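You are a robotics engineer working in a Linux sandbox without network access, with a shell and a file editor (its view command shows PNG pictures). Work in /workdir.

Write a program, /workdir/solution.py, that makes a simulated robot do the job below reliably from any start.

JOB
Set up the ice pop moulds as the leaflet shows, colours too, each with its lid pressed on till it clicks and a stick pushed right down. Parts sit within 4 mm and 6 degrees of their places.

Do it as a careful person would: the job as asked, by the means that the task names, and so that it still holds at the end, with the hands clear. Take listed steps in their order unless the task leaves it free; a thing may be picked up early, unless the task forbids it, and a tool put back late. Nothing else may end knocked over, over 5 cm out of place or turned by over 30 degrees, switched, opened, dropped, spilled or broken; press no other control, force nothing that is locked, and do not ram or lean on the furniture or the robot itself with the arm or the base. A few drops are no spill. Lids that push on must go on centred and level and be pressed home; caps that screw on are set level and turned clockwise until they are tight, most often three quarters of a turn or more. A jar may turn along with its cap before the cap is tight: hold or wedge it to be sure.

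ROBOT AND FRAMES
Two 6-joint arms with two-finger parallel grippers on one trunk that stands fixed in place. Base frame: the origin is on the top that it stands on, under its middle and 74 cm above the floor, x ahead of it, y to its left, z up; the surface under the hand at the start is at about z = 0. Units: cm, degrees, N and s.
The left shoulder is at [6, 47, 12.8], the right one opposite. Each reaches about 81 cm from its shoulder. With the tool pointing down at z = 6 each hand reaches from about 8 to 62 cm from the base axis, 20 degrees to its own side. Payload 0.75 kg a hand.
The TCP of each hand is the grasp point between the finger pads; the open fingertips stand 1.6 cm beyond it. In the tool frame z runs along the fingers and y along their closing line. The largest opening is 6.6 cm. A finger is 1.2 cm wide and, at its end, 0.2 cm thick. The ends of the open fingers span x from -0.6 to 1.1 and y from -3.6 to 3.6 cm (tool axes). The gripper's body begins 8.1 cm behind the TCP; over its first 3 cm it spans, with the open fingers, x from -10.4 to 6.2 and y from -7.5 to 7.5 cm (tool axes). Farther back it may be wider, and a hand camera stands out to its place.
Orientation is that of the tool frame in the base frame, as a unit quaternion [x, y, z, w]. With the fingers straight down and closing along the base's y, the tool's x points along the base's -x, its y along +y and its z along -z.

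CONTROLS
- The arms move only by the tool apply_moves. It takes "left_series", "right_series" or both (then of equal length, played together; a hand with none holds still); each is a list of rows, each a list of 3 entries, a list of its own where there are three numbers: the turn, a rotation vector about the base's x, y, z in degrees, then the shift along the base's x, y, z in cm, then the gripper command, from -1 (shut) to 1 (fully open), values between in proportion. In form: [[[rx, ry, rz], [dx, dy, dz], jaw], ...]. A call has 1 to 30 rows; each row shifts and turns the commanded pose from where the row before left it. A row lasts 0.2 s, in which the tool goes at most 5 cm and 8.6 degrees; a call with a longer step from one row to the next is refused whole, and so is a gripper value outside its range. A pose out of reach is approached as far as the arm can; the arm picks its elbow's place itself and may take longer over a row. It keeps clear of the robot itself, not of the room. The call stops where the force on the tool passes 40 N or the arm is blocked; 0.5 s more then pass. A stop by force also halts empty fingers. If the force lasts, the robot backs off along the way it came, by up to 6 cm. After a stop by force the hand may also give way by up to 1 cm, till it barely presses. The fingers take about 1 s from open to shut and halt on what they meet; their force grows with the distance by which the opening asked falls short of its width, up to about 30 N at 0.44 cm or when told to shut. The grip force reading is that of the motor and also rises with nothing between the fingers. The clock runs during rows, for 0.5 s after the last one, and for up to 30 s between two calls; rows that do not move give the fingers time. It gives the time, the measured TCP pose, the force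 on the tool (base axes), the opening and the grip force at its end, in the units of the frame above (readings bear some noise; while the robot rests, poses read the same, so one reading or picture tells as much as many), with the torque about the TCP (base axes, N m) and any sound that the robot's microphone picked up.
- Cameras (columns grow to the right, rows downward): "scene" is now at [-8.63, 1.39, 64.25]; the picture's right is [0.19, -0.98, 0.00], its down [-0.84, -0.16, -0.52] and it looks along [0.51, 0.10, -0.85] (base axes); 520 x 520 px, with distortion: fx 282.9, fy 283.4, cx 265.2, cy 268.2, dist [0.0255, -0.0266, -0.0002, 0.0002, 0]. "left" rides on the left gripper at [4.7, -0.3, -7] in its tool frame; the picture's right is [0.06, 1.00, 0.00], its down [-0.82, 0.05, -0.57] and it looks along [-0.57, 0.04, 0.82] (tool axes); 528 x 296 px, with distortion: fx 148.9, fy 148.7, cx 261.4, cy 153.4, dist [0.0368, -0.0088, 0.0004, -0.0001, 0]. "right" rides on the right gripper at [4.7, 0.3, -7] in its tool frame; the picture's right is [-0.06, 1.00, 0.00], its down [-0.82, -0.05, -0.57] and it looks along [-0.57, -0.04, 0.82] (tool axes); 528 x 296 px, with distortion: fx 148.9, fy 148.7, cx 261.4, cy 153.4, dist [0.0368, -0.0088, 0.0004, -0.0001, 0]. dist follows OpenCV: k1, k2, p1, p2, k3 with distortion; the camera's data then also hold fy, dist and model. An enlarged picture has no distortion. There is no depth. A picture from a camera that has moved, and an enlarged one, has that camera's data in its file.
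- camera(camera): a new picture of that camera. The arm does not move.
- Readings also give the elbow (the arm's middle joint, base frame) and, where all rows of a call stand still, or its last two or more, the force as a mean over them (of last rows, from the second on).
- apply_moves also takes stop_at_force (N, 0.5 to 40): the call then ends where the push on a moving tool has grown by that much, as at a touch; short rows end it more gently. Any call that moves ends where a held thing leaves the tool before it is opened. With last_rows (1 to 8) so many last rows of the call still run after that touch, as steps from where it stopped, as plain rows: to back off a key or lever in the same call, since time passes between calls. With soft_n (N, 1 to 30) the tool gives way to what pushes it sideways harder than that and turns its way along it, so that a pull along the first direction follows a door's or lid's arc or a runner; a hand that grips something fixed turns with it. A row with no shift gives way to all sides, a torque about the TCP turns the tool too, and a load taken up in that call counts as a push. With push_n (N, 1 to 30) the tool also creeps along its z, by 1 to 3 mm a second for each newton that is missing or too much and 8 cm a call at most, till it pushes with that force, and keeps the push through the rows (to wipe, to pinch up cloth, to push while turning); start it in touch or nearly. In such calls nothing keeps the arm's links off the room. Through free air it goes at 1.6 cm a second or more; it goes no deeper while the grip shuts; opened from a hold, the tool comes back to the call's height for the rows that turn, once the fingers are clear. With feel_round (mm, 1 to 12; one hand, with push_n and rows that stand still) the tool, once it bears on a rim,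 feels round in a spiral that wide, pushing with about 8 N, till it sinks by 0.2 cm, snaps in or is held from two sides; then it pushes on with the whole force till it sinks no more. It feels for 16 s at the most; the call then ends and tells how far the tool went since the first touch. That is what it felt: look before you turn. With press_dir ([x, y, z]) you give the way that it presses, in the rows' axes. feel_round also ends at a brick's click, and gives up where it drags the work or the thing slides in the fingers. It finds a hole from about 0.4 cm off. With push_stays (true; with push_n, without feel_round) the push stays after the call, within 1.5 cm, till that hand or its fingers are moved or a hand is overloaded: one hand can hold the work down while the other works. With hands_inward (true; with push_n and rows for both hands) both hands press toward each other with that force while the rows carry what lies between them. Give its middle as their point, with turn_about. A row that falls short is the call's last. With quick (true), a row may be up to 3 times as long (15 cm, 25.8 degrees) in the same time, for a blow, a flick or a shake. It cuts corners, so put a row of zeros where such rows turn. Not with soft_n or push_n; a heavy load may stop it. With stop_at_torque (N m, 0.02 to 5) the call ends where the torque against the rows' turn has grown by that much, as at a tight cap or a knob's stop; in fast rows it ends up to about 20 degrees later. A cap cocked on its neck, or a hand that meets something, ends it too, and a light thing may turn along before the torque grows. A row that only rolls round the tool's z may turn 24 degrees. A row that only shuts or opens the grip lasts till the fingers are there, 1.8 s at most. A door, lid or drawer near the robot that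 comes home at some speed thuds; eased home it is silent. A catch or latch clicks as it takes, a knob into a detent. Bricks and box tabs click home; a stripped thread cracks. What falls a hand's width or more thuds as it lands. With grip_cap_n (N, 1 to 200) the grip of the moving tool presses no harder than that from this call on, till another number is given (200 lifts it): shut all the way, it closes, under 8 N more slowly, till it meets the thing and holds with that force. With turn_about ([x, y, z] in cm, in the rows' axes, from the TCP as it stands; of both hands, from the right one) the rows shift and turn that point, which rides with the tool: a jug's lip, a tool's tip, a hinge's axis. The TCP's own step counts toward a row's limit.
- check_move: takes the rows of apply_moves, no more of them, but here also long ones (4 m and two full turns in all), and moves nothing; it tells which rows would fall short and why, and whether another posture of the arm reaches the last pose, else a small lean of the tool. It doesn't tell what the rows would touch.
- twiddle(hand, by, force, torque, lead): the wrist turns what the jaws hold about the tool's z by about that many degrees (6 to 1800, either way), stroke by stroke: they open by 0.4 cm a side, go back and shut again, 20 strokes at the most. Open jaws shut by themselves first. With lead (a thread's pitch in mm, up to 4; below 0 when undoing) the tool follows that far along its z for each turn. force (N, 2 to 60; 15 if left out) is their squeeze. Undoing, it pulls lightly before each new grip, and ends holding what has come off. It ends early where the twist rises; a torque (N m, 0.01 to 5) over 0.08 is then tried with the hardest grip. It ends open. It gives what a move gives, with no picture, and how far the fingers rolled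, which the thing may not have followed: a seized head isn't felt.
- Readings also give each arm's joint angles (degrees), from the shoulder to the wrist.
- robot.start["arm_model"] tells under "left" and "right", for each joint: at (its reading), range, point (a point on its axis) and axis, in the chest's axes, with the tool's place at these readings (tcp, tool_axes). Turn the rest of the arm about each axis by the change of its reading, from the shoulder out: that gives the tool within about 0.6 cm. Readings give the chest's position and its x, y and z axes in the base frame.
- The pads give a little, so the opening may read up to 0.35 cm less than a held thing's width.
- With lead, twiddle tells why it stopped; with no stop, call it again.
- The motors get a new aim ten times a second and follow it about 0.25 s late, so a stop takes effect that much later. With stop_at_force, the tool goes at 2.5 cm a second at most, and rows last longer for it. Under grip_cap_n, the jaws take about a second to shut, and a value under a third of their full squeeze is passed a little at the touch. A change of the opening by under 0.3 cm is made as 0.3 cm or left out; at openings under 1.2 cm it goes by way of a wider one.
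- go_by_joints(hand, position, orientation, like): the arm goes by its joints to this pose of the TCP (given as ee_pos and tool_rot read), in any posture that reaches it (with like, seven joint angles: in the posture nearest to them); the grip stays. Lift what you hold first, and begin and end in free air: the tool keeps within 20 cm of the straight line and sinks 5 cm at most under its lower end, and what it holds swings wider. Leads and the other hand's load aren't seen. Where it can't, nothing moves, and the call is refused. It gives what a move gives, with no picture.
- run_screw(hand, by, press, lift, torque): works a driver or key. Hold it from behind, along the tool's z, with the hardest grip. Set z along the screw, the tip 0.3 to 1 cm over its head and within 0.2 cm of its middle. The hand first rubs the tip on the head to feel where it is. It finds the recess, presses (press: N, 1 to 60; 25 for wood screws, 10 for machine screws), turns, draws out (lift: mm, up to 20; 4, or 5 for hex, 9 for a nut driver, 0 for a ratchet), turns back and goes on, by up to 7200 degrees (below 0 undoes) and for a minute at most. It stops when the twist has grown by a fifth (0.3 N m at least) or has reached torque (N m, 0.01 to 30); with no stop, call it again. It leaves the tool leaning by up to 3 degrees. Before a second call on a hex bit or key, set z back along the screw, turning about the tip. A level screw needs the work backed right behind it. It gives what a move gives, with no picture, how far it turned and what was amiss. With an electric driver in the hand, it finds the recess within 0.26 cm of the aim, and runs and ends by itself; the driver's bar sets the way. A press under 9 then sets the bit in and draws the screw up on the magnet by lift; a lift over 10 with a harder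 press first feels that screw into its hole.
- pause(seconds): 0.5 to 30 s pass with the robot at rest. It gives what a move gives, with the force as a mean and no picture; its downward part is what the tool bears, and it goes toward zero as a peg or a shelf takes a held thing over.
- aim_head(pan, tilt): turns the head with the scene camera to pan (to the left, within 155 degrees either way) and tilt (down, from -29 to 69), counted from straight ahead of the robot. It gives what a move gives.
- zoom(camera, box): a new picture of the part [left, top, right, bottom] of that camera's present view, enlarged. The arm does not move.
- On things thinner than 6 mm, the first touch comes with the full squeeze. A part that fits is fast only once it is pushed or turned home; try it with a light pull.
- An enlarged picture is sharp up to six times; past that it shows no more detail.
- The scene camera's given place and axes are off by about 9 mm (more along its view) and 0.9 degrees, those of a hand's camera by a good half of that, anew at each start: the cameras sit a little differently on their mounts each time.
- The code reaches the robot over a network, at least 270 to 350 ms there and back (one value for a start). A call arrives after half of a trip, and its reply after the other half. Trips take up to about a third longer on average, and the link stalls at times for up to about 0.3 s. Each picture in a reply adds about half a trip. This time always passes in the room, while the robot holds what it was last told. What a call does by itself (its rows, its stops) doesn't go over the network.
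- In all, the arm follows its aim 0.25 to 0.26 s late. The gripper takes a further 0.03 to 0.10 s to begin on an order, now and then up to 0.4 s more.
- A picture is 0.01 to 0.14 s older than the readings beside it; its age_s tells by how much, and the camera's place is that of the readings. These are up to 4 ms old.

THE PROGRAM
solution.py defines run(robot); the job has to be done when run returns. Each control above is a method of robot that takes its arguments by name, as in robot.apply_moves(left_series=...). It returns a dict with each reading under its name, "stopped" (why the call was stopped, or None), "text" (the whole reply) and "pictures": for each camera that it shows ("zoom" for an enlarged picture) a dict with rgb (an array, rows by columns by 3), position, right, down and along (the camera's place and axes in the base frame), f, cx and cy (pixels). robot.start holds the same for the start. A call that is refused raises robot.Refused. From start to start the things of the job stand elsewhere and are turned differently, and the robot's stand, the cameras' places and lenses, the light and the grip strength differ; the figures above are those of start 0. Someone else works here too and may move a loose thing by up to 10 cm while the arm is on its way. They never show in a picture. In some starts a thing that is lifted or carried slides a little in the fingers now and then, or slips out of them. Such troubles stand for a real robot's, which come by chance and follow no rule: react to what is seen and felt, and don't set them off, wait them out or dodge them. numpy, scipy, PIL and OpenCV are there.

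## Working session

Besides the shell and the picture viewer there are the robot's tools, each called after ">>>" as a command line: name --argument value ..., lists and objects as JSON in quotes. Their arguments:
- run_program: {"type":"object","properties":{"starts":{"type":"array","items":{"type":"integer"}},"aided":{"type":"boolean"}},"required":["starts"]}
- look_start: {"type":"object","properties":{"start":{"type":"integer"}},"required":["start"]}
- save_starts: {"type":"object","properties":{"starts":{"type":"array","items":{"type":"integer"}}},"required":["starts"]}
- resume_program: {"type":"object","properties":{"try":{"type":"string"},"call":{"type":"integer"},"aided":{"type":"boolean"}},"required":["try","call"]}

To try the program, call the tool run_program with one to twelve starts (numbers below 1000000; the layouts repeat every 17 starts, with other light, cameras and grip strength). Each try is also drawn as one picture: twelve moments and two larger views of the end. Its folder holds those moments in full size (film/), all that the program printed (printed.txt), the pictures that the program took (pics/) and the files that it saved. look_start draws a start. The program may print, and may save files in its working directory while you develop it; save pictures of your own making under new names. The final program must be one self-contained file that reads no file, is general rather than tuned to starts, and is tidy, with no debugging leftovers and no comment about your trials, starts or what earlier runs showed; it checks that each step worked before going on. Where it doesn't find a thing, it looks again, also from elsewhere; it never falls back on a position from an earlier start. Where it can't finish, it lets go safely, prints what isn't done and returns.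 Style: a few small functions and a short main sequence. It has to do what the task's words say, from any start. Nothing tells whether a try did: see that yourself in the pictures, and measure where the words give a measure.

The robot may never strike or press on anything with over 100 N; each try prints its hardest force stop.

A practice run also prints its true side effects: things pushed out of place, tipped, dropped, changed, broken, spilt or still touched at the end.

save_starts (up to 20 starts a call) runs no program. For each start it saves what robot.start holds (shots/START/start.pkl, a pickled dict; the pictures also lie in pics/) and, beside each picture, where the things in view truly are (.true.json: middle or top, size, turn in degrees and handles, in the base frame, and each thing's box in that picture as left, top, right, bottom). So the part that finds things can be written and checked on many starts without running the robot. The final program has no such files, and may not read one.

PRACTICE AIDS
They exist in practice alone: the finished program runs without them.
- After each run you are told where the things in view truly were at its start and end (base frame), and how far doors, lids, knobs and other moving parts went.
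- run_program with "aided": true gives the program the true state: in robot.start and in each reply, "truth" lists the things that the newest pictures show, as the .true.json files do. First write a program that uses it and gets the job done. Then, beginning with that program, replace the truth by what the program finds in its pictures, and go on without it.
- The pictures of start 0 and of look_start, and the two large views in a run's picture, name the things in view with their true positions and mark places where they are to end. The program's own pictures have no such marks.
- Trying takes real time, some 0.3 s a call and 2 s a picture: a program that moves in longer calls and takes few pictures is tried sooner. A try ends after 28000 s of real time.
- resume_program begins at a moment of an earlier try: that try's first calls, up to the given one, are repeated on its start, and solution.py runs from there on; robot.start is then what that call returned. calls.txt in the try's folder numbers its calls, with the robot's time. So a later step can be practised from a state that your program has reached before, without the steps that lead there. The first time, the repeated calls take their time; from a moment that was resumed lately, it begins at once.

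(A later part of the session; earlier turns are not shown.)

```bash
cd /workdir; cat src/a_geom.py src/b_shapes.py src/c_vision.py
```

```text
"""Sets up the ice pop moulds: holder on the stand, moulds as the leaflet shows, lids, sticks.

Lengths are in cm and angles in degrees.  Poses are 4x4 matrices in the table's frame.
Things are found by fitting the outlines of their shapes to the pictures.
"""
import collections
import contextlib
import copy
import functools
import itertools

import cv2
import numpy as np
from numpy.linalg import inv, norm
from scipy.ndimage import gaussian_filter1d
from scipy.optimize import least_squares
from scipy.spatial.transform import Rotation

cv2.setNumThreads(1)


# ---------------------------------------------------------------- geometry

def pose(rotation=np.eye(3), position=(0, 0, 0)):
    T = np.eye(4)
    T[:3, :3], T[:3, 3] = rotation, position
    return T


def shift(x=0, y=0, z=0):
    return pose(position=(x, y, z))


def turn(axis, angle):
    i, j = {"x": (1, 2), "y": (2, 0), "z": (0, 1)}[axis]
    T = np.eye(4)
    T[i, i] = T[j, j] = np.cos(np.radians(angle))
    T[j, i] = np.sin(np.radians(angle))
    T[i, j] = -T[j, i]
    return T


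def twist(x):
    """The pose of a shift x[:3] and a rotation vector x[3:]."""
    return pose(Rotation.from_rotvec(x[3:], degrees=True).as_matrix(), x[:3])


def untwist(T):
    return np.r_[T[:3, 3], Rotation.from_matrix(T[:3, :3]).as_rotvec(degrees=True)]


def gap(A, B):
    """Distance and angle between two poses."""
    x = untwist(inv(A) @ B)
    return norm(x[:3]), norm(x[3:])


def put(T, points):
    return np.asarray(points, float) @ T[:3, :3].T + T[:3, 3]


def unit(v):
    return v / np.maximum(norm(v, axis=-1, keepdims=True), 1e-9)


def ramp(x, zero, one):
    return np.clip((x - zero) / (one - zero), 0, 1)


def heading(T):
    return np.degrees(np.arctan2(T[1, 0], T[0, 0]))


def upright(T, z=0):
    return shift(T[0, 3], T[1, 3], z) @ turn("z", heading(T))


# ---------------------------------------------------------------- shapes

def ring(length, width, radius, z, centre=(0, 0)):
    """The corners of a level rectangle with rounded corners."""
    steps = np.linspace(0, 90, 4) if radius else np.zeros(1)
    t = np.radians(np.add.outer([0, 90, 180, 270], steps).ravel())
    sx, sy = np.repeat([[1, -1, -1, 1], [1, 1, -1, -1]], len(steps), axis=1)
    return np.c_[centre[0] + sx * (length / 2 - radius) + radius * np.cos(t),
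                 centre[1] + sy * (width / 2 - radius) + radius * np.sin(t), np.full(len(t), z)]


def prism(length, width, radius, low, high, centre=(0, 0)):
    return np.array([ring(length, width, radius, z, centre) for z in (low, high)])


def edges_of(solid):
    """The lower, upper and side edges of a solid, each as start, end and the normals of its faces."""
    low, high = solid
    up = np.tile(unit(np.cross(low[1] - low[0], low[2] - low[1])), (len(low), 1))
    side = unit(np.cross(np.roll(low, -1, 0) - low, high - low))
    return [np.stack([low, np.roll(low, -1, 0), side, -up], 1),
            np.stack([high, np.roll(high, -1, 0), side, up], 1),
            np.stack([low, high, side, np.roll(side, 1, 0)], 1)]


class Shape:
    """Convex solids with the origin under their middle, x along their length and z up."""

    def __init__(self, solids, edges=None, frame=np.eye(4)):
        self.frame, self.boxes = frame, np.array([[s.min((0, 1)), s.max((0, 1))] for s in solids])
        self.solids = [put(frame, s.reshape(-1, 3)) for s in solids]
        self.edges = np.concatenate(edges or [e for s in solids for e in edges_of(put(frame, s))])
        self.corners = np.concatenate(self.solids)
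        self.middle = (self.corners.min(0) + self.corners.max(0)) / 2
        self.radius = norm(self.corners - self.middle, axis=1).max()


def holder_shape():
    plate = prism(24, 13, 0, 0, 0.4)
    holes = [prism(4.54, 2.64, 0.3, 0, 0.4, c) for c in SLOTS] + [prism(0.82, 0.82, 0.27, 0, 0.4, c) for c in POSTS]
    rims = [edges_of(h)[1] * np.array([1, 1, -1, 1])[:, None] for h in holes]
    return Shape([plate, prism(5.6, 0.8, 0, 0.4, 2.4)], [edges_of(plate)[1]] + rims)


def stand_shape():
    plate = prism(24, 13, 0, 0, 0.42)
    posts = [prism(1.2, 1.2, 0.59, 0.42, SHOULDER, c) for c in POSTS]
    pins = [prism(0.6, 0.6, 0.29, SHOULDER, 6.1, c) for c in POSTS]
    return Shape([plate] + posts + pins, [edges_of(plate)[1]] + [edges_of(p)[2] for p in posts])


def lid_shape(detailed):
    flange, boss = prism(4.86, 2.98, 0.67, PLUG, PLUG + 0.18), prism(2.15, 1.3, 0.3, PLUG + 0.18, 2.1)
    return Shape([flange, boss, prism(3.6, 1.77, 0.2, 0, PLUG)], None if detailed else edges_of(flange))


def fingers_shape():
    finger = np.array([ring(1.59, 0.8, 0, 0, (0.135, 3.7)), ring(1.2, 0.2, 0, TIP, (0, 3.4))])
    pair = [finger, (finger * [1, -1, 1])[:, ::-1]]
    return Shape(pair, [e for s in pair for e in edges_of(s)[1:]])


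def stick_solid(low, x=0):
    t = np.radians(np.linspace(0, 90, 4))
    end = np.c_[0.15 + 0.35 * np.cos(t), STICK - 0.35 + 0.35 * np.sin(t)]
    foot = [[-0.5, low], [0.5, low]] if low else np.r_[end * [-1, -1], end[::-1] * [1, -1]] + [0, STICK]
    face = np.r_[end, end[::-1] * [-1, 1], foot]
    return np.array([np.c_[face[:, 0] + x, np.full(len(face), y), face[:, 1]] for y in (0.1, -0.1)])


def row_shape(places):
    return Shape([stick_solid(RACK_DEPTH, x) + [0, 0, RACK_FLOOR] for x in places])


SLOTS = [(x, y) for y in (3.4, -3.4) for x in (-6.8, 0, 6.8)]
POSTS = [(x, y) for y in (5, -5) for x in (-10.6, 10.6)]
RACK_SLOTS = [3.4 * (i - 2.5) for i in range(6)]
FLOOR, SHOULDER, MOULD, STICK, PLUG, RACK_FLOOR, RACK_DEPTH, TIP = 0.8, 5.0, 7.2, 11.4, 0.7, 0.6, 2.4, 1.6
CUP = np.array([ring(4.04, 2.13, 0.6, 0.3), ring(4.5, 2.6, 0.58, MOULD)])
SHEET = turn("x", 60) @ shift(y=15)
SHAPES = {
    "stand": stand_shape(),
    "holder": holder_shape(),
    "mould": Shape([CUP]),
    "covered": Shape([CUP], edges_of(CUP)[:1]),
    "lid": lid_shape(False),
    "fallen lid": lid_shape(True),
    "stick": Shape([stick_solid(0)]),
    "row": row_shape(RACK_SLOTS),
    "rack": Shape([prism(21, 5, 0, 0, 3)]),
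    "leaflet": Shape([prism(42, 30, 0, -0.05, 0.05)], frame=SHEET),
    "fingers": fingers_shape(),
    "pole": Shape([prism(4.5, 4.5, 0, 0, 70), prism(9, 9, 0, -1, 3)], frame=turn("y", -10)),
    "foot": Shape([prism(19, 19, 0, 0, 2.5), prism(13, 13, 0, 0, 15)]),
}


class Part:
    """seat is where it has been seen to sit, and home where it was taken from the table.
    A part astray may lie anyhow; depth is how far it has to be lifted to come free."""

    def __init__(self, kind, colour, T, shape=None, depth=0):
        self.kind, self.colour, self.T, self.shape = kind, colour, T, shape or SHAPES[kind]
        self.seat, self.home, self.astray, self.depth, self.view = None, None, False, depth, None

    def at(self, T):
        moved = copy.copy(self)
        moved.T = T
        return moved

    @property
    def middle(self):
        return put(self.T, self.shape.middle)

    @property
    def stands(self):
        return self.T[2, 2] > 0.7

    def __str__(self):
        return f"{self.colour} {self.kind}"


def corners(*parts, margin=0):
    points = np.concatenate([put(p.T, p.shape.corners) for p in parts])
    return np.r_[points - margin, points + margin]


# ---------------------------------------------------------------- pictures

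HUES = {"blue": (215, 16, 32, 0.25, 0.5), "pink": (341, 12, 26, 0.3, 0.5), "green": (110, 28, 55, 0.25, 0.5),
        "yellow": (46, 9, 18, 0.6, 0.78), "wood": (38, 6, 14, 0.2, 0.32), "brown": (22, 12, 18, 0.25, 0.35)}
COLOURS, BACKDROPS = ("pink", "green", "yellow"), ("brown", "blue", "white", "black")
OPPONENTS = np.float32([[0.33, 2, 0.8], [0.33, -2, 0.8], [0.33, 0, -1.6]])  # brightness, red - green, yellow - blue


def likeness(rgb, colour):
    """How well each pixel has the colour, from 0 to 1."""
    h, s, v = cv2.split(cv2.cvtColor(rgb / 255, cv2.COLOR_RGB2HSV))
    if colour in ("white", "steel"):
        return ramp(s, 0.38, 0.22) * ramp(v, 0.14, 0.26)
    if colour == "black":
        return ramp(v, 0.3, 0.17) * ramp(s * v, 0.09, 0.05)
    hue, near, far, pale, full = HUES[colour]
    if colour == "wood":
        h = h + 3 * ramp(v, 0.55, 0.75)
    match = ramp(abs((h - hue + 180) % 360 - 180), far, near) * ramp(s, pale, full) * ramp(v, 0.04, 0.12)
    return match * ramp(s, 0.85, 0.72) if colour == "wood" else match


def white_balance(picture):
    """The gains that give the table top its usual tint and brightness."""
    view = View(picture, np.ones(3, np.float32))
    u = view.pixels(np.mgrid[8:56, -40:41, 0:1].reshape(3, -1).T)
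    column, row = u[view.shows(u)].astype(int).T
    samples = view.rgb[row, column][None]
    samples = samples[likeness(samples, "brown") > 0.5]
    usual = np.float32([120, 82, 58])
    return usual / np.median(samples, axis=0) if len(samples) > 100 else np.ones(3, np.float32)


class View:
    """A picture with its lens and the pose T of its camera."""

    def __init__(self, picture, gains, camera=None):
        self.rgb, self.camera = picture["rgb"] * gains, camera
        self.size = np.array(self.rgb.shape[1::-1])
        self.focal = np.array([picture["f"], picture.get("fy", picture["f"])])
        self.centre = np.array([picture["cx"], picture["cy"]])
        self.dist = picture.get("dist", np.zeros(5))
        u, _, v = np.linalg.svd(np.array([picture["right"], picture["down"], picture["along"]]).T)
        self.T = self.read = pose(u @ v, picture["position"])

    def pixels(self, points):
        Q = put(inv(self.T), points)
        x = Q[..., :2] / np.maximum(Q[..., 2:], 0.1)
        r2 = np.minimum((x * x).sum(-1, keepdims=True), 5)
        k1, k2, p1, p2 = self.dist[:4]
        x = x * (1 + k1 * r2 + k2 * r2 * r2 + 2 * (x @ [p2, p1])[..., None]) + r2 * [p2, p1]
        return x * self.focal + self.centre

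    def rays(self, pixels):
        x = (np.asarray(pixels) - self.centre) / self.focal
        r2 = (x * x).sum(-1, keepdims=True)
        return unit(np.concatenate([x, 1 + self.dist[0] * r2 + self.dist[1] * r2 * r2], -1) @ self.T[:3, :3].T)

    def ground(self, pixel, z):
        """The point at height z that the pixel shows."""
        ray = self.rays(pixel)
        return self.T[:3, 3] + ray * (z - self.T[2, 3]) / min(ray[2], -0.02)

    def shows(self, pixels, border=4):
        return (pixels > border).all(-1) & (pixels < self.size - 1 - border).all(-1)

    def paint(self, part, image, value, scale=1, origin=0):
        for solid in part.shape.solids:
            points = ((self.pixels(put(part.T, solid)) + 0.5) * scale - 0.5 - origin) * 16
            cv2.fillConvexPoly(image, cv2.convexHull(np.clip(points, -1e5, 1e5).astype(np.int32)), value, shift=4)
        return image


def hidden(eye, points, others, margin=0.1):
    """Which points lie behind or in one of the other parts."""
    blocked = np.zeros(len(points), bool)
    for other in others:
        back = inv(other.T @ other.shape.frame)
        start, rays = put(back, eye), put(back, points) - put(back, eye)
        t = (other.shape.boxes + [[-margin], [margin]] - start)[:, :, None] / (rays + 1e-9)
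        enter, leave = t.min(1).max(-1), t.max(1).min(-1)
        blocked |= ((enter < leave) & (leave > 0) & (enter < 1 - 4.5 * max(margin, 0) / norm(rays, axis=1))).any(0)
    return blocked


def outline(view, part, others=(), count=320):
    """Visible points of the part's silhouette, with their pixels and outward directions in the picture."""
    A, B = put(part.T, part.shape.edges[:, 0]), put(part.T, part.shape.edges[:, 1])
    N1, N2 = part.shape.edges[:, 2] @ part.T[:3, :3].T, part.shape.edges[:, 3] @ part.T[:3, :3].T
    eye, along = view.T[:3, 3], view.T[:3, 2]
    keep = (((eye - A) * N1).sum(1) * ((eye - A) * N2).sum(1) < 0) & (np.maximum(A @ along, B @ along) > eye @ along + 1)
    A, B, N = A[keep], B[keep], (N1 + N2)[keep]
    lengths = np.minimum(norm(view.pixels(A) - view.pixels(B), axis=1), 800)
    ends = np.cumsum(lengths)
    t = np.arange(1, lengths.sum(), 2.5)
    i = np.searchsorted(ends, t)
    P = B[i] + (A[i] - B[i]) * ((ends[i] - t) / lengths[i])[:, None]
    keep = np.flatnonzero(view.shows(view.pixels(P)) & ((P - eye) @ along > 1))
    keep = keep[::len(keep) // count + 1]
    keep = keep[~hidden(eye, P[keep], [o for o in others if o is not part])]
    if part.shape is SHAPES["fallen lid"]:
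        keep = keep[~hidden(eye, P[keep], [part], -0.06)]
    P, run, N = P[keep], unit(B - A)[i[keep]], N[i[keep]]
    out = unit(np.cross(P - eye, run))
    out *= np.sign((out * N).sum(1))[:, None]
    u = view.pixels(P)
    d = unit(view.pixels(P + 0.01 * run) - u)[:, ::-1] * [1, -1]
    return P, u, d * np.sign((d * (view.pixels(P + 0.01 * out) - u)).sum(1))[:, None]


def find_edges(view, u, d, colour, reach):
    """The offsets along d of the likeliest edges, their weights, and where the robot is not in the way."""
    t = np.arange(-reach - 4, reach + 5)
    line, across = u[:, None] + d[:, None] * t[:, None], d[:, None, ::-1] * [1, -1]
    profile = sum(cv2.remap(view.rgb, (line + k * across).astype(np.float32), None, cv2.INTER_LINEAR,
                            borderMode=cv2.BORDER_REPLICATE) for k in (-2, -1, 0, 1, 2)) / 5
    like, dark = likeness(profile, colour), likeness(profile, "black") * (colour != "black") > 0.6
    if colour in COLOURS:  # the moulds are glossy and take on the tints of what is round them
        like = np.maximum(like, 0.8 * (1 - np.maximum.reduce([likeness(profile, c) for c in BACKDROPS])))
    inside = np.maximum(like[:, 1:-7], (like[:, :-8] + like[:, 2:-6]) / 2)
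    contrast = inside - (like[:, 6:-2] + like[:, 7:-1] + like[:, 8:]) / 3
    slope = norm(gaussian_filter1d(profile @ OPPONENTS, 0.9, axis=1, order=1), axis=2)
    before, peak, after = slope[:, 3:-5], slope[:, 4:-4], slope[:, 5:-3]
    sharpness = peak / (gaussian_filter1d(profile.mean(2), 2, axis=1)[:, 4:-4] + 25)
    weight = ramp(sharpness, 0.015, 0.05) * (0.5 + 0.5 * ramp(contrast, 0, 0.6))
    weight *= (peak >= before) * (peak > after) * ~(dark[:, 8:] & (contrast < 0.3))
    offset = t[4:-4] + np.clip((after - before) / (2 * (2 * peak - before - after) + 1e-6), -0.5, 0.5)
    best = np.argsort(-weight * (1 + sharpness), axis=1)[:, :5]
    free = ~(dark[:, reach] | dark[:, reach + 8])
    return np.take_along_axis(offset, best, 1), np.take_along_axis(weight, best, 1), free


def edge_data(views, parts, others, frame, reach):
    """The edges near all outline points, and how these points move in the pictures with the frame."""
    data = [(np.zeros((0, 6)), np.zeros((0, 5)), np.zeros((0, 5)), np.zeros(0, bool))]
    for view, part in itertools.product(views, parts):
        P, u, d = outline(view, part, others + parts)
        if len(P):
            axes = frame[:3, :3].T[:, None]
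            steps = np.r_[axes + 0 * P, np.radians(np.cross(axes, P - frame[:3, 3]))]
            J = ((view.pixels(P + 1e-3 * steps) - u) * d).sum(-1).T * 1e3
            data.append((J, *find_edges(view, u, d, part.colour, reach)))
    return [np.concatenate(column) for column in zip(*data)]


Fit = collections.namedtuple("Fit", "motion share count visible spread")


def fit(views, parts, pivot, sigma, reaches, others=()):
    """The motion of the parts, about the pivot and of about the size sigma, that lays their outlines on the pictures;
    the share and the number of the visible outline points that then lie on an edge; the motion's covariance."""
    x, sigma, others = np.zeros(6), np.array(sigma) + 1e-6, [o for o in others if o not in parts]
    starts = np.r_[np.zeros((1, 6)), np.random.default_rng(0).normal(size=(23, 6)) * sigma]
    for reach in reaches:
        frame = pivot @ twist(x)
        J, offsets, weights, free = edge_data(views, [p.at(frame @ inv(pivot) @ p.T) for p in parts], others, frame, reach)
        steps = starts * min(1, 0.4 * reach / max(np.sqrt(((starts @ J.T) ** 2).sum() / (24 * len(J) + 1)), 1))
        for scale in np.geomspace(0.3 * reach + 0.5, 0.02 * reach + 0.9, 7):
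            pull = weights ** 2 * np.exp(-0.5 * ((offsets - (steps @ J.T)[..., None]) / scale) ** 2)
            pull /= (pull.sum(-1, keepdims=True) + 0.1) * (2 + 0.2 * reach) ** 2
            H = (J.T * pull.sum(-1)[:, None]) @ J + np.diag(sigma ** -2)
            steps = np.linalg.solve(H, ((pull * offsets).sum(-1) @ J - x / sigma ** 2)[..., None])[..., 0]
        support = (weights * np.exp(-0.5 * ((offsets - (steps @ J.T)[..., None]) / (1.5 * scale)) ** 4)).max(-1, initial=0)
        best = np.argmax(support.sum(1) - 0.004 * len(J) * (((x + steps) / sigma) ** 2).sum(1))
        x, support = untwist(twist(x) @ twist(steps[best])), support[best]
    visible = (free | (support > 0.3)).sum()
    return Fit(pivot @ twist(x) @ inv(pivot), support.sum() / max(visible, 1), support.sum(), visible, inv(H[best]))


def track(views, parts, sigma, others=(), pivot=None, least=0.55):
    """Moves the parts, which may be off by about sigma, to where the pictures show them; tells whether they do."""
    pivot = parts[0].T if pivot is None else pivot
    reaches = [int(r * min(views[0].focal[0], 700) / 300 + 2) for r in (20, 12, 6, 2)]
    best, rng = Fit(np.eye(4), 0, 0, 0, None), np.random.default_rng(0)
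    for spread in [0] + [1.5] * 4 + [2.5] * 6:
        nudge = pivot @ twist(rng.normal(size=6) * sigma * spread) @ inv(pivot)
        moved = [p.at(nudge @ p.T) for p in parts]
        found = fit(views, moved, nudge @ pivot, sigma, reaches, [o for o in others if o not in parts])
        if found.count >= max(20, 1.1 * best.count) and found.share > best.share + 0.1:
            best = found._replace(motion=found.motion @ nudge)
        if best.share > 0.7:
            break
    for part in parts if best.share >= least else ():
        part.T = best.motion @ part.T
    return best.share >= least


def explained(view, parts, colour):
    """Where known parts may give the picture that colour; the seated ones can have others lying on them."""
    mask = np.zeros(view.rgb.shape[:2], np.uint8)
    for part in sorted(parts, key=lambda p: (p.kind != "stand", not p.seat, corners(p)[:, 2].max())):
        view.paint(part, mask, int(part.colour == colour or not (part.seat or part.kind == "rack")))
    return mask


def scan(view, guesses, radius, known):
    """Slides each guess's silhouette over the picture; gives its best score, and the pixel of its middle there."""
    kind, colour = guesses[0].kind, guesses[0].colour
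    outer = 2 * guesses[0].shape.radius * view.focal[0] / norm(guesses[0].middle - view.T[:3, 3])
    scale = min(1, {"row": 200, "stick": 110}.get(kind, 55) / outer)
    like, behind = likeness(view.rgb, colour), likeness(view.rgb, "black")
    for part in known:
        view.paint(part, behind, 1)
    gain = np.where(explained(view, known, colour), np.float32(-0.3), 2 * like - 1 + 0.6 * (1 - like) * behind)
    pad, r = 400, int(radius * scale) + 1
    gain = np.pad(cv2.resize(gain, None, fx=scale, fy=scale, interpolation=cv2.INTER_AREA), pad, constant_values=-0.3)
    scores, pixels = np.full(len(guesses), -1e6), view.pixels([part.middle for part in guesses])
    for i, part in enumerate(guesses):
        u = view.pixels(put(part.T, part.shape.corners)) * scale
        low, high = np.floor(u.min(0)).astype(int) - 3, np.ceil(u.max(0)).astype(int) + 3
        if min(low) - r >= -pad and (high + r + pad <= gain.shape[::-1]).all():
            mask = view.paint(part, np.zeros((high - low)[::-1], np.float32), 1, scale, low)
            mask -= 0.4 * (cv2.dilate(mask, np.ones((5, 5))) - mask)
            window = gain[pad + low[1] - r:pad + high[1] + r, pad + low[0] - r:pad + high[0] + r]
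            _, scores[i], _, where = cv2.minMaxLoc(cv2.matchTemplate(window, mask, cv2.TM_CCORR))
            pixels[i] += (np.array(where) - r) / scale
    return scores, pixels


def blobs(mask, least):
    """The middles and extents of the mask's patches, the largest first."""
    _, _, stats, middles = cv2.connectedComponentsWithStats(mask.astype(np.uint8))
    order = 1 + np.argsort(-stats[1:, 4])
    return [(middles[i], stats[i, :4]) for i in order if stats[i, 4] >= least]
```

```bash
cd /workdir; cat src/d_cell.py src/e_arm.py
```

```text
# ---------------------------------------------------------------- the table and what is on it

STOCK = [("holder", "blue", 1), ("leaflet", "white", 1), ("stand", "steel", 1), *[("mould", c, 2) for c in COLOURS],
         ("row", "wood", 1), ("stick", "wood", 6), ("lid", "white", 6)]
FLAT = [1, 1, 0.05, 0, 0, 6]


class Cell:
    """The robot's link, its latest readings, and the parts that are known."""

    def __init__(self, robot):
        self.robot, self.readings, self.parts, self.heard = robot, robot.start, [], ""
        self.gains = {name: white_balance(p) for name, p in robot.start["pictures"].items()}
        self.scene_error, self.overview, self.tried = np.eye(4), None, []
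        self.arms = [Arm(self, "left"), Arm(self, "right")]
        self.fixtures = [Part("pole", "black", np.eye(4))]
        self.fixtures += [Part("foot", "black", shift(*arm.shoulder[:2])) for arm in self.arms]

    def all(self, kind, placed=None):
        return [p for p in self.parts if p.kind == kind and placed in (None, bool(p.seat))]

    def count(self, kind, colour):
        return sum(p.colour == colour for p in self.all(kind))

    def one(self, kind):
        if not self.all(kind):
            raise Trouble(f"the {kind} is not to be seen")
        return self.all(kind)[0]

    def assembly(self):
        return [p for p in self.parts if p.seat or p.kind == "stand"]

    def add(self, part, seat=None):
        self.forget(part)
        self.parts.append(part)
        part.seat, part.depth = seat, seat.depth if seat else 0
        if seat and part.kind == "lid":
            seat.support.shape = SHAPES["covered"]

    def forget(self, part):
        self.parts = [p for p in self.parts if p is not part]

    def picture(self, camera):
        return View(self.robot.camera(camera=camera)["pictures"][camera], self.gains[camera], camera)

    def scene(self):
        self.overview = self.picture("scene")
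        self.overview.T = self.overview.T @ self.scene_error
        return self.overview

    def zoom(self, whole, points, margin=6):
        """An enlarged picture of the points, from where the whole one was taken."""
        u = whole.pixels(points)
        low, high = np.maximum(u.min(0) - margin, 0), np.minimum(u.max(0) + margin, whole.size)
        half = whole.size / 2 * np.clip(((high - low) / whole.size).max(), 1 / 6, 1)
        middle = np.clip((low + high) / 2, half, whole.size - half)
        reply = self.robot.zoom(camera=whole.camera, box=[int(v) for v in np.r_[middle - half, middle + half]])
        view = View(reply["pictures"]["zoom"], self.gains[whole.camera], whole.camera)
        view.T = whole.T
        return view


def centred(part, middle):
    return part.at(shift(*middle - part.middle) @ part.T)


def resting(kind, colour, middle):
    """A part that stands on the table with its middle at the point, turned in all ways."""
    angles = range(-150, -29, 6) if kind == "leaflet" else range(0, 180, 15 if kind in ("mould", "lid") else 6)
    return [centred(Part(kind, colour, turn("z", angle)), middle) for angle in angles]


def match(view, guesses, radius, sigma, others):
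    """The guess that, shifted by up to the radius in pixels, fits the picture best; None if none fits."""
    best, most = None, 30
    scores, pixels = scan(view, guesses, radius, others)
    for i in np.argsort(-scores)[:3 + len(guesses) // 10]:
        guess = centred(guesses[i], view.ground(pixels[i], guesses[i].middle[2]))
        reaches = (14, 9, 9) if guess.kind == "row" else (14, 9, 5, 3, 3)
        found = fit([view], [guess], shift(*guess.T[:3, 3]), sigma, reaches, others)
        if found.share > 0.55 and found.count * found.share > most:
            best, most = guess.at(found.motion @ guess.T), found.count * found.share
            best.view = view
    return best


def identify(cell, whole, kind, colour, pixel, size, sigma=FLAT):
    """The part, standing on the table, that a patch of its colour in the whole picture shows; or None."""
    guesses = resting(kind, colour, whole.ground(pixel, SHAPES[kind].middle[2]))
    view = cell.zoom(whole, corners(*guesses))
    return match(view, guesses, 0.4 * size * view.focal[0] / whole.focal[0], sigma, cell.parts)


def evidence(whole, kind, colour):
    """How much each pixel looks like a part of that kind, from 0 to 1."""
    rgb = cv2.GaussianBlur(whole.rgb, (3, 3), 0.6)
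    like = likeness(rgb, colour)
    if kind in ("row", "leaflet"):
        return cv2.morphologyEx(like, cv2.MORPH_CLOSE, np.ones((13, 13) if kind == "row" else (5, 5)))
    if kind == "stick":  # thin, and lighter than the table's grain
        like = np.sqrt(like) * ramp(cv2.morphologyEx(np.log(rgb[..., 1] + 8), cv2.MORPH_TOPHAT, np.ones((11, 11))), 0, 0.4)
    return like * (whole.rgb.min(2) > 95) if kind == "lid" else like


def patches(cell, whole, kind, colour, like):
    """The patches that no known part explains and that may show one of that kind, the likeliest first."""
    mask = (like > 0.5) & (1 - cv2.dilate(explained(whole, cell.parts, colour), np.ones((5, 5))))
    mask = cv2.morphologyEx(mask, cv2.MORPH_OPEN, np.ones((2, 2) if kind == "stick" else (3, 3)))
    ranked = []
    for pixel, extent in blobs(mask, 14):
        point = whole.ground(pixel, min(SHAPES[kind].middle[2], 8))
        size = max(extent[2:]) * norm(point - whole.T[:3, 3]) / whole.focal[0] / (1.7 * SHAPES[kind].radius)
        if -12 < point[0] < 90 and abs(point[1]) < 80 and norm(point[:2]) > 6 and 0.3 < size < 2.6:
            left, top, width, height = extent
            ranked.append((abs(np.log(size)) - 3 * like[top:top + height, left:left + width].max(), pixel, extent))
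    return [item[1:] for item in sorted(ranked, key=lambda item: item[0])]


def search(cell, whole, kind, colour, number, recognise):
    """Looks for parts of a kind among the patches of their colour, till there are enough."""
    like = evidence(whole, kind, colour)
    for _ in range(number - cell.count(kind, colour) + 4):
        found = patches(cell, whole, kind, colour, like)
        if not found or cell.count(kind, colour) >= number:
            return
        pixel, (left, top, width, height) = found[0]
        part = recognise(cell, whole, kind, colour, pixel, max(width, height))
        if part:
            cell.parts.append(part)
        else:
            like[top:top + height, left:left + width] = 0


def missing(cell):
    stock = [entry for entry in STOCK if entry[0] != ("row" if cell.all("rack") else "stick")]
    return [(kind, colour, number) for kind, colour, number in stock if cell.count(kind, colour) < number]


def still_there(cell, part, least=0.45):
    """Whether the scene camera shows the part where it is thought to be, as far as it can see that place."""
    view = cell.zoom(cell.overview, corners(part, margin=1.5))
    found = fit([view], [part], part.T, [0.4, 0.4, 0.1, 1, 1, 3], (14, 9, 5, 4), cell.parts)
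    print("   still there", part, round(found.share, 2), found.visible)
    return found.share > least or found.visible < 30


def follow_group(cell, mark, group, swing):
    """Moves parts that belong together to where the scene camera shows their mark, if that has been moved."""
    view = cell.zoom(cell.overview, corners(mark, margin=8))
    guesses = [mark.at(mark.T @ turn("z", angle)) for angle in range(-swing, swing + 1, 6)]
    radius = 11 * view.focal[0] / norm(mark.middle - view.T[:3, 3])
    found = match(view, guesses, radius, FLAT, [p for p in cell.parts if p not in group])
    print("   group", mark, found and untwist(inv(mark.T) @ found.T))
    if found and norm(corners(found) - corners(mark), axis=1).max() > 0.7:
        motion = upright(found.T @ inv(mark.T))
        for part in group:
            part.T = motion @ part.T


def racked(cell):
    """The sticks that stand in the rack."""
    return [p for p in cell.all("stick", False) if not p.astray]


def unpack_row(cell):
    """Replaces the row, once it is found, by the rack and the single sticks."""
    for row in cell.all("row"):
        cell.parts.remove(row)
        cell.parts += [Part("rack", "brown", row.T)]
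        cell.parts += [Part("stick", "wood", row.T @ shift(x, 0, RACK_FLOOR)) for x in RACK_SLOTS]


def level(cell, whole):
    """Corrects the height and tilt of the scene camera so that the parts that it shows stand on the table."""
    parts = [p for p in cell.parts if p.kind in ("holder", "stand", "mould", "lid")]
    fits = [fit([p.view], [p], p.T, [4, 4, 4, 4, 4, 6], (7, 4, 3, 3), cell.parts) for p in parts]
    seen = [(f.motion @ p.T, inv(np.linalg.cholesky(f.spread[2:5, 2:5]))) for p, f in zip(parts, fits)]

    def corrected(x):
        return whole.T @ inv(cell.scene_error) @ twist(x) @ inv(whole.T)

    def misfits(x):
        M = corrected(x)
        return np.concatenate([x / 0.7] + [3 * weight @ untwist(inv(upright(M @ T)) @ M @ T)[2:5] for T, weight in seen])

    x = least_squares(misfits, np.zeros(6), loss="soft_l1").x
    pixels = [whole.pixels(p.middle) for p in cell.parts]
    whole.T, cell.scene_error = corrected(x) @ whole.T, twist(x)
    for part, pixel in zip(cell.parts, pixels):
        part.T, part.view.T = upright(part.T), whole.T
        part.T[:3, 3] += whole.ground(pixel, part.middle[2]) - part.middle
        reaches = (9, 9) if part.kind == "row" else (9, 5, 3)
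        part.T = upright(fit([part.view], [part], part.T, FLAT, reaches, cell.parts).motion @ part.T)


def survey(cell):
    """Finds the parts in the picture of the scene camera."""
    whole = cell.scene()
    for sigma in ([1, 1, 1.2, 0.7, 0.7, 6], FLAT):
        for entry in missing(cell):
            search(cell, whole, *entry, functools.partial(identify, sigma=sigma))
        level(cell, whole)
    unpack_row(cell)


# ---------------------------------------------------------------- the arms

UPPER, BEND, FORE, HAND = 30.594, 11.31, 30.0, 19.97
LIMITS = np.array([[-172, -100, 5, -172, 12, -172], [172, 68, 145, 172, 124, 172]])
FRICTION = np.array([0.22, 0.38, 0.25, 0.06, 0.06, 0.18])
ERRORS = np.array([2, 0.7, 0.7, 4, 4, 4] + [0.7] * 3 + [0.35] * 3 + [1.2, 1.2, 0.3, 0.15, 0.15, 1])
PARKED = np.array([160, -25, 110, 0, 95, 60])


class Trouble(Exception):
    """A step did not work."""


def sag(q):
    """How far the aim has to lie off the joint angles to bear the arm's weight."""
    upper, fore = np.sin(np.radians([q[1] + BEND, q[1] + q[2]]))
    return np.array([0, -1.1 * (upper + 0.6 * fore), -0.35 * fore, 0, 0, 0])


def between(a, b, step):
    return list(np.linspace(a, b, int(abs(b - a).max() / step) + 2)[1:])


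class Arm:
    """Joint angles q are meant as read; errors holds what the joints, the camera and the foot are off by."""

    def __init__(self, cell, name):
        self.cell, self.name, self.side = cell, name, 1 if name == "right" else -1
        self.shoulder = np.add(cell.readings["arm_model"][name]["point"][1], cell.readings["chest position"])
        self.lens = View(cell.readings["pictures"][name], 1, name)
        self.mount = inv(self.read()) @ self.lens.T
        self.errors, self.play, self.opening = np.zeros(18), np.zeros(6), 6.6
        self.aim = self.q + sag(self.q)
        self.fingers, self.seen_from = np.eye(4), self.q
        self.held = self.grasp = self.grip = None

    def reading(self, name):
        return np.array(self.cell.readings[f"{self.name}_{name}"])

    def read(self):
        return pose(Rotation.from_quat(self.reading("tool_rot")).as_matrix(), self.reading("ee_pos"))

    @property
    def q(self):
        return self.angles(self.read())

    @property
    def parked(self):
        return abs(self.q - PARKED).max() < 6

    def links(self, q):
        """The frames of the shoulder, elbow, wrist and tool of a faultless arm."""
        shoulder = shift(*self.shoulder) @ turn("z", self.side * q[0]) @ turn("y", q[1] + BEND)
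        elbow = shoulder @ shift(z=UPPER) @ turn("y", q[2] - BEND)
        wrist = elbow @ shift(z=FORE) @ turn("z", self.side * q[3]) @ turn("y", q[4])
        return shoulder, elbow, wrist, wrist @ shift(z=HAND) @ turn("z", self.side * q[5])

    def angles(self, T):
        """The inverse of links; a pose beyond reach is drawn in toward the shoulder."""
        x, y, z = T[:3, 3] - HAND * T[:3, 2] - self.shoulder
        out = min(np.hypot(x, y), np.sqrt(max((UPPER + FORE - 0.01) ** 2 - z * z, 0)))
        d2, waist = out * out + z * z, np.degrees(np.arctan2(y, x))
        elbow = np.arccos(np.clip((d2 - UPPER ** 2 - FORE ** 2) / (2 * UPPER * FORE), -1, 1))
        upper = np.arctan2(out, z) - np.arctan2(FORE * np.sin(elbow), UPPER + FORE * np.cos(elbow))
        upper, elbow = np.degrees([upper, elbow])
        M = inv(turn("z", waist) @ turn("y", upper + elbow)) @ T
        roll, pitch, spin = np.degrees([np.arctan2(M[1, 2], M[0, 2]), np.arccos(np.clip(M[2, 2], -1, 1)),
                                        np.arctan2(M[2, 1], -M[2, 0])])
        return np.array([self.side * waist, upper - BEND, elbow + BEND, self.side * roll, pitch, self.side * spin])

    def tool(self, q=None):
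        """Where the fingers truly are."""
        return twist(self.errors[12:]) @ self.links((self.q if q is None else q) + self.errors[:6])[3] @ self.fingers

    def eye(self, q=None):
        return self.tool(q) @ inv(self.fingers) @ self.mount @ twist(self.errors[6:12])

    def solve(self, T):
        return self.angles(inv(twist(self.errors[12:])) @ T @ inv(self.fingers)) - self.errors[:6]

    def reaches(self, T):
        q = self.solve(T)
        return q[2] > BEND + 14 and (q > LIMITS[0]).all() and (q < LIMITS[1]).all()

    def rows(self, path):
        """Rows for a path of joint angles, each joint's aim leading by its friction."""
        rows, last = [], self.aim - sag(self.aim) - self.play
        for q in path:
            self.play = np.clip(self.play + 10 * (q - last), -FRICTION, FRICTION)
            A, B = self.links(self.aim)[3], self.links(q + sag(q) + self.play)[3]
            spin, step = untwist(B @ inv(A))[3:], B[:3, 3] - A[:3, 3]
            n = int(max(norm(spin) / 8, norm(step) / 4.5)) + 1
            rows += [[list(spin / n), list(step / n), self.opening / 3.3 - 1]] * n
            last, self.aim = q, q + sag(q) + self.play
        return rows

    def play_rows(self, rows, **options):
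        """Plays the rows; tells why the arm stopped, if it did."""
        for i in range(0, len(rows), 30):
            reply = self.cell.robot.apply_moves(**{self.name + "_series": rows[i:i + 30]}, **options)
            self.cell.readings = reply
            self.cell.heard += reply.get("heard") or ""
            if reply["stopped"]:
                break
        self.aim = self.q + sag(self.q) + self.play
        if self.held:
            self.held.T = self.tool() @ self.grip
            if not self.grips(self.grasp.width) or "left the tool" in (reply["stopped"] or ""):
                self.cell.forget(self.held)
                lost, self.held = self.held, None
                raise Trouble(f"the {lost} has slipped out of the fingers")
        return reply["stopped"]

    def follow(self, path):
        stopped = self.play_rows(self.rows(path))
        if stopped:
            raise Trouble(f"the {self.name} arm was stopped: {stopped}")

    def feel(self, T, force, step):
        """Goes straight to T; tells whether nothing was in the way."""
        return not self.play_rows(self.rows(self.line(T, step)), stop_at_force=force)

    def advance(self, T, force, step):
        """Like feel; but as friction also stops the arm, it goes on for as long as it gets nearer."""
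        left = np.inf
        while not self.feel(T, force, step):
            left, before = gap(self.tool(), T)[0], left
            if left > before - 0.3:
                return False
        return True

    def press(self, force, rows=6):
        self.play_rows([self.still()] * rows, push_n=force, press_dir=[0, 0, -1])

    def feel_round(self, force, width):
        self.play_rows([self.still()] * 3, push_n=force, press_dir=[0, 0, -1], feel_round=width)

    def ease(self):
        """Takes back a push."""
        self.press(1, 9)

    def move(self, goal):
        self.follow(self.line(goal, 0.7))
        self.settle(goal, 0.7)

    def rise(self, height):
        self.move(shift(z=height) @ self.tool())

    def take(self, part, grasp, pose_in_tool):
        """Notes how the part lies in the fingers, which centre and square it."""
        slack = untwist(pose_in_tool @ grasp.T) * [1, 0, 1, 0, 1, 0]
        self.held, self.grasp, self.grip = part, grasp, twist(slack) @ inv(grasp.T)

    def still(self):
        return [[0, 0, 0], [0, 0, 0], self.opening / 3.3 - 1]

    def line(self, T, step=1.0):
        """The joint angles along the straight way to T."""
        start = self.tool()
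        x = untwist(inv(start) @ T)
        n = int(max(norm(x[:3]), norm(x[3:]) / 4) / step) + 1
        return [self.solve(start @ twist(x * (i + 1) / n)) for i in range(n)]

    def settle(self, T, within=0.07):
        """Makes up for what the soft joints fall short of T by."""
        for _ in range(5):
            distance, angle = gap(self.tool(), T)
            if distance < within and angle < 6 * within:
                break
            self.follow(self.line(T))

    def jaws(self, opening, **options):
        self.opening = min(opening, 6.6)
        self.play_rows([self.still()] * 3, **options)
        return self.reading("grip_width")

    def grips(self, width):
        """Whether there is something of that width between the shut fingers."""
        return max(width - 0.4, 0.04) < self.reading("grip_width") < width + 0.2

    @property
    def other(self):
        return next(arm for arm in self.cell.arms if arm is not self)

    def look(self, points=None):
        """A picture from the hand, enlarged to the points if there are any."""
        self.lens.T = self.eye()
        view = self.cell.picture(self.name) if points is None else self.cell.zoom(self.lens, points)
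        self.seen_from = self.angles(view.read @ inv(self.mount))
        view.T = self.eye(self.seen_from)
        return view
```

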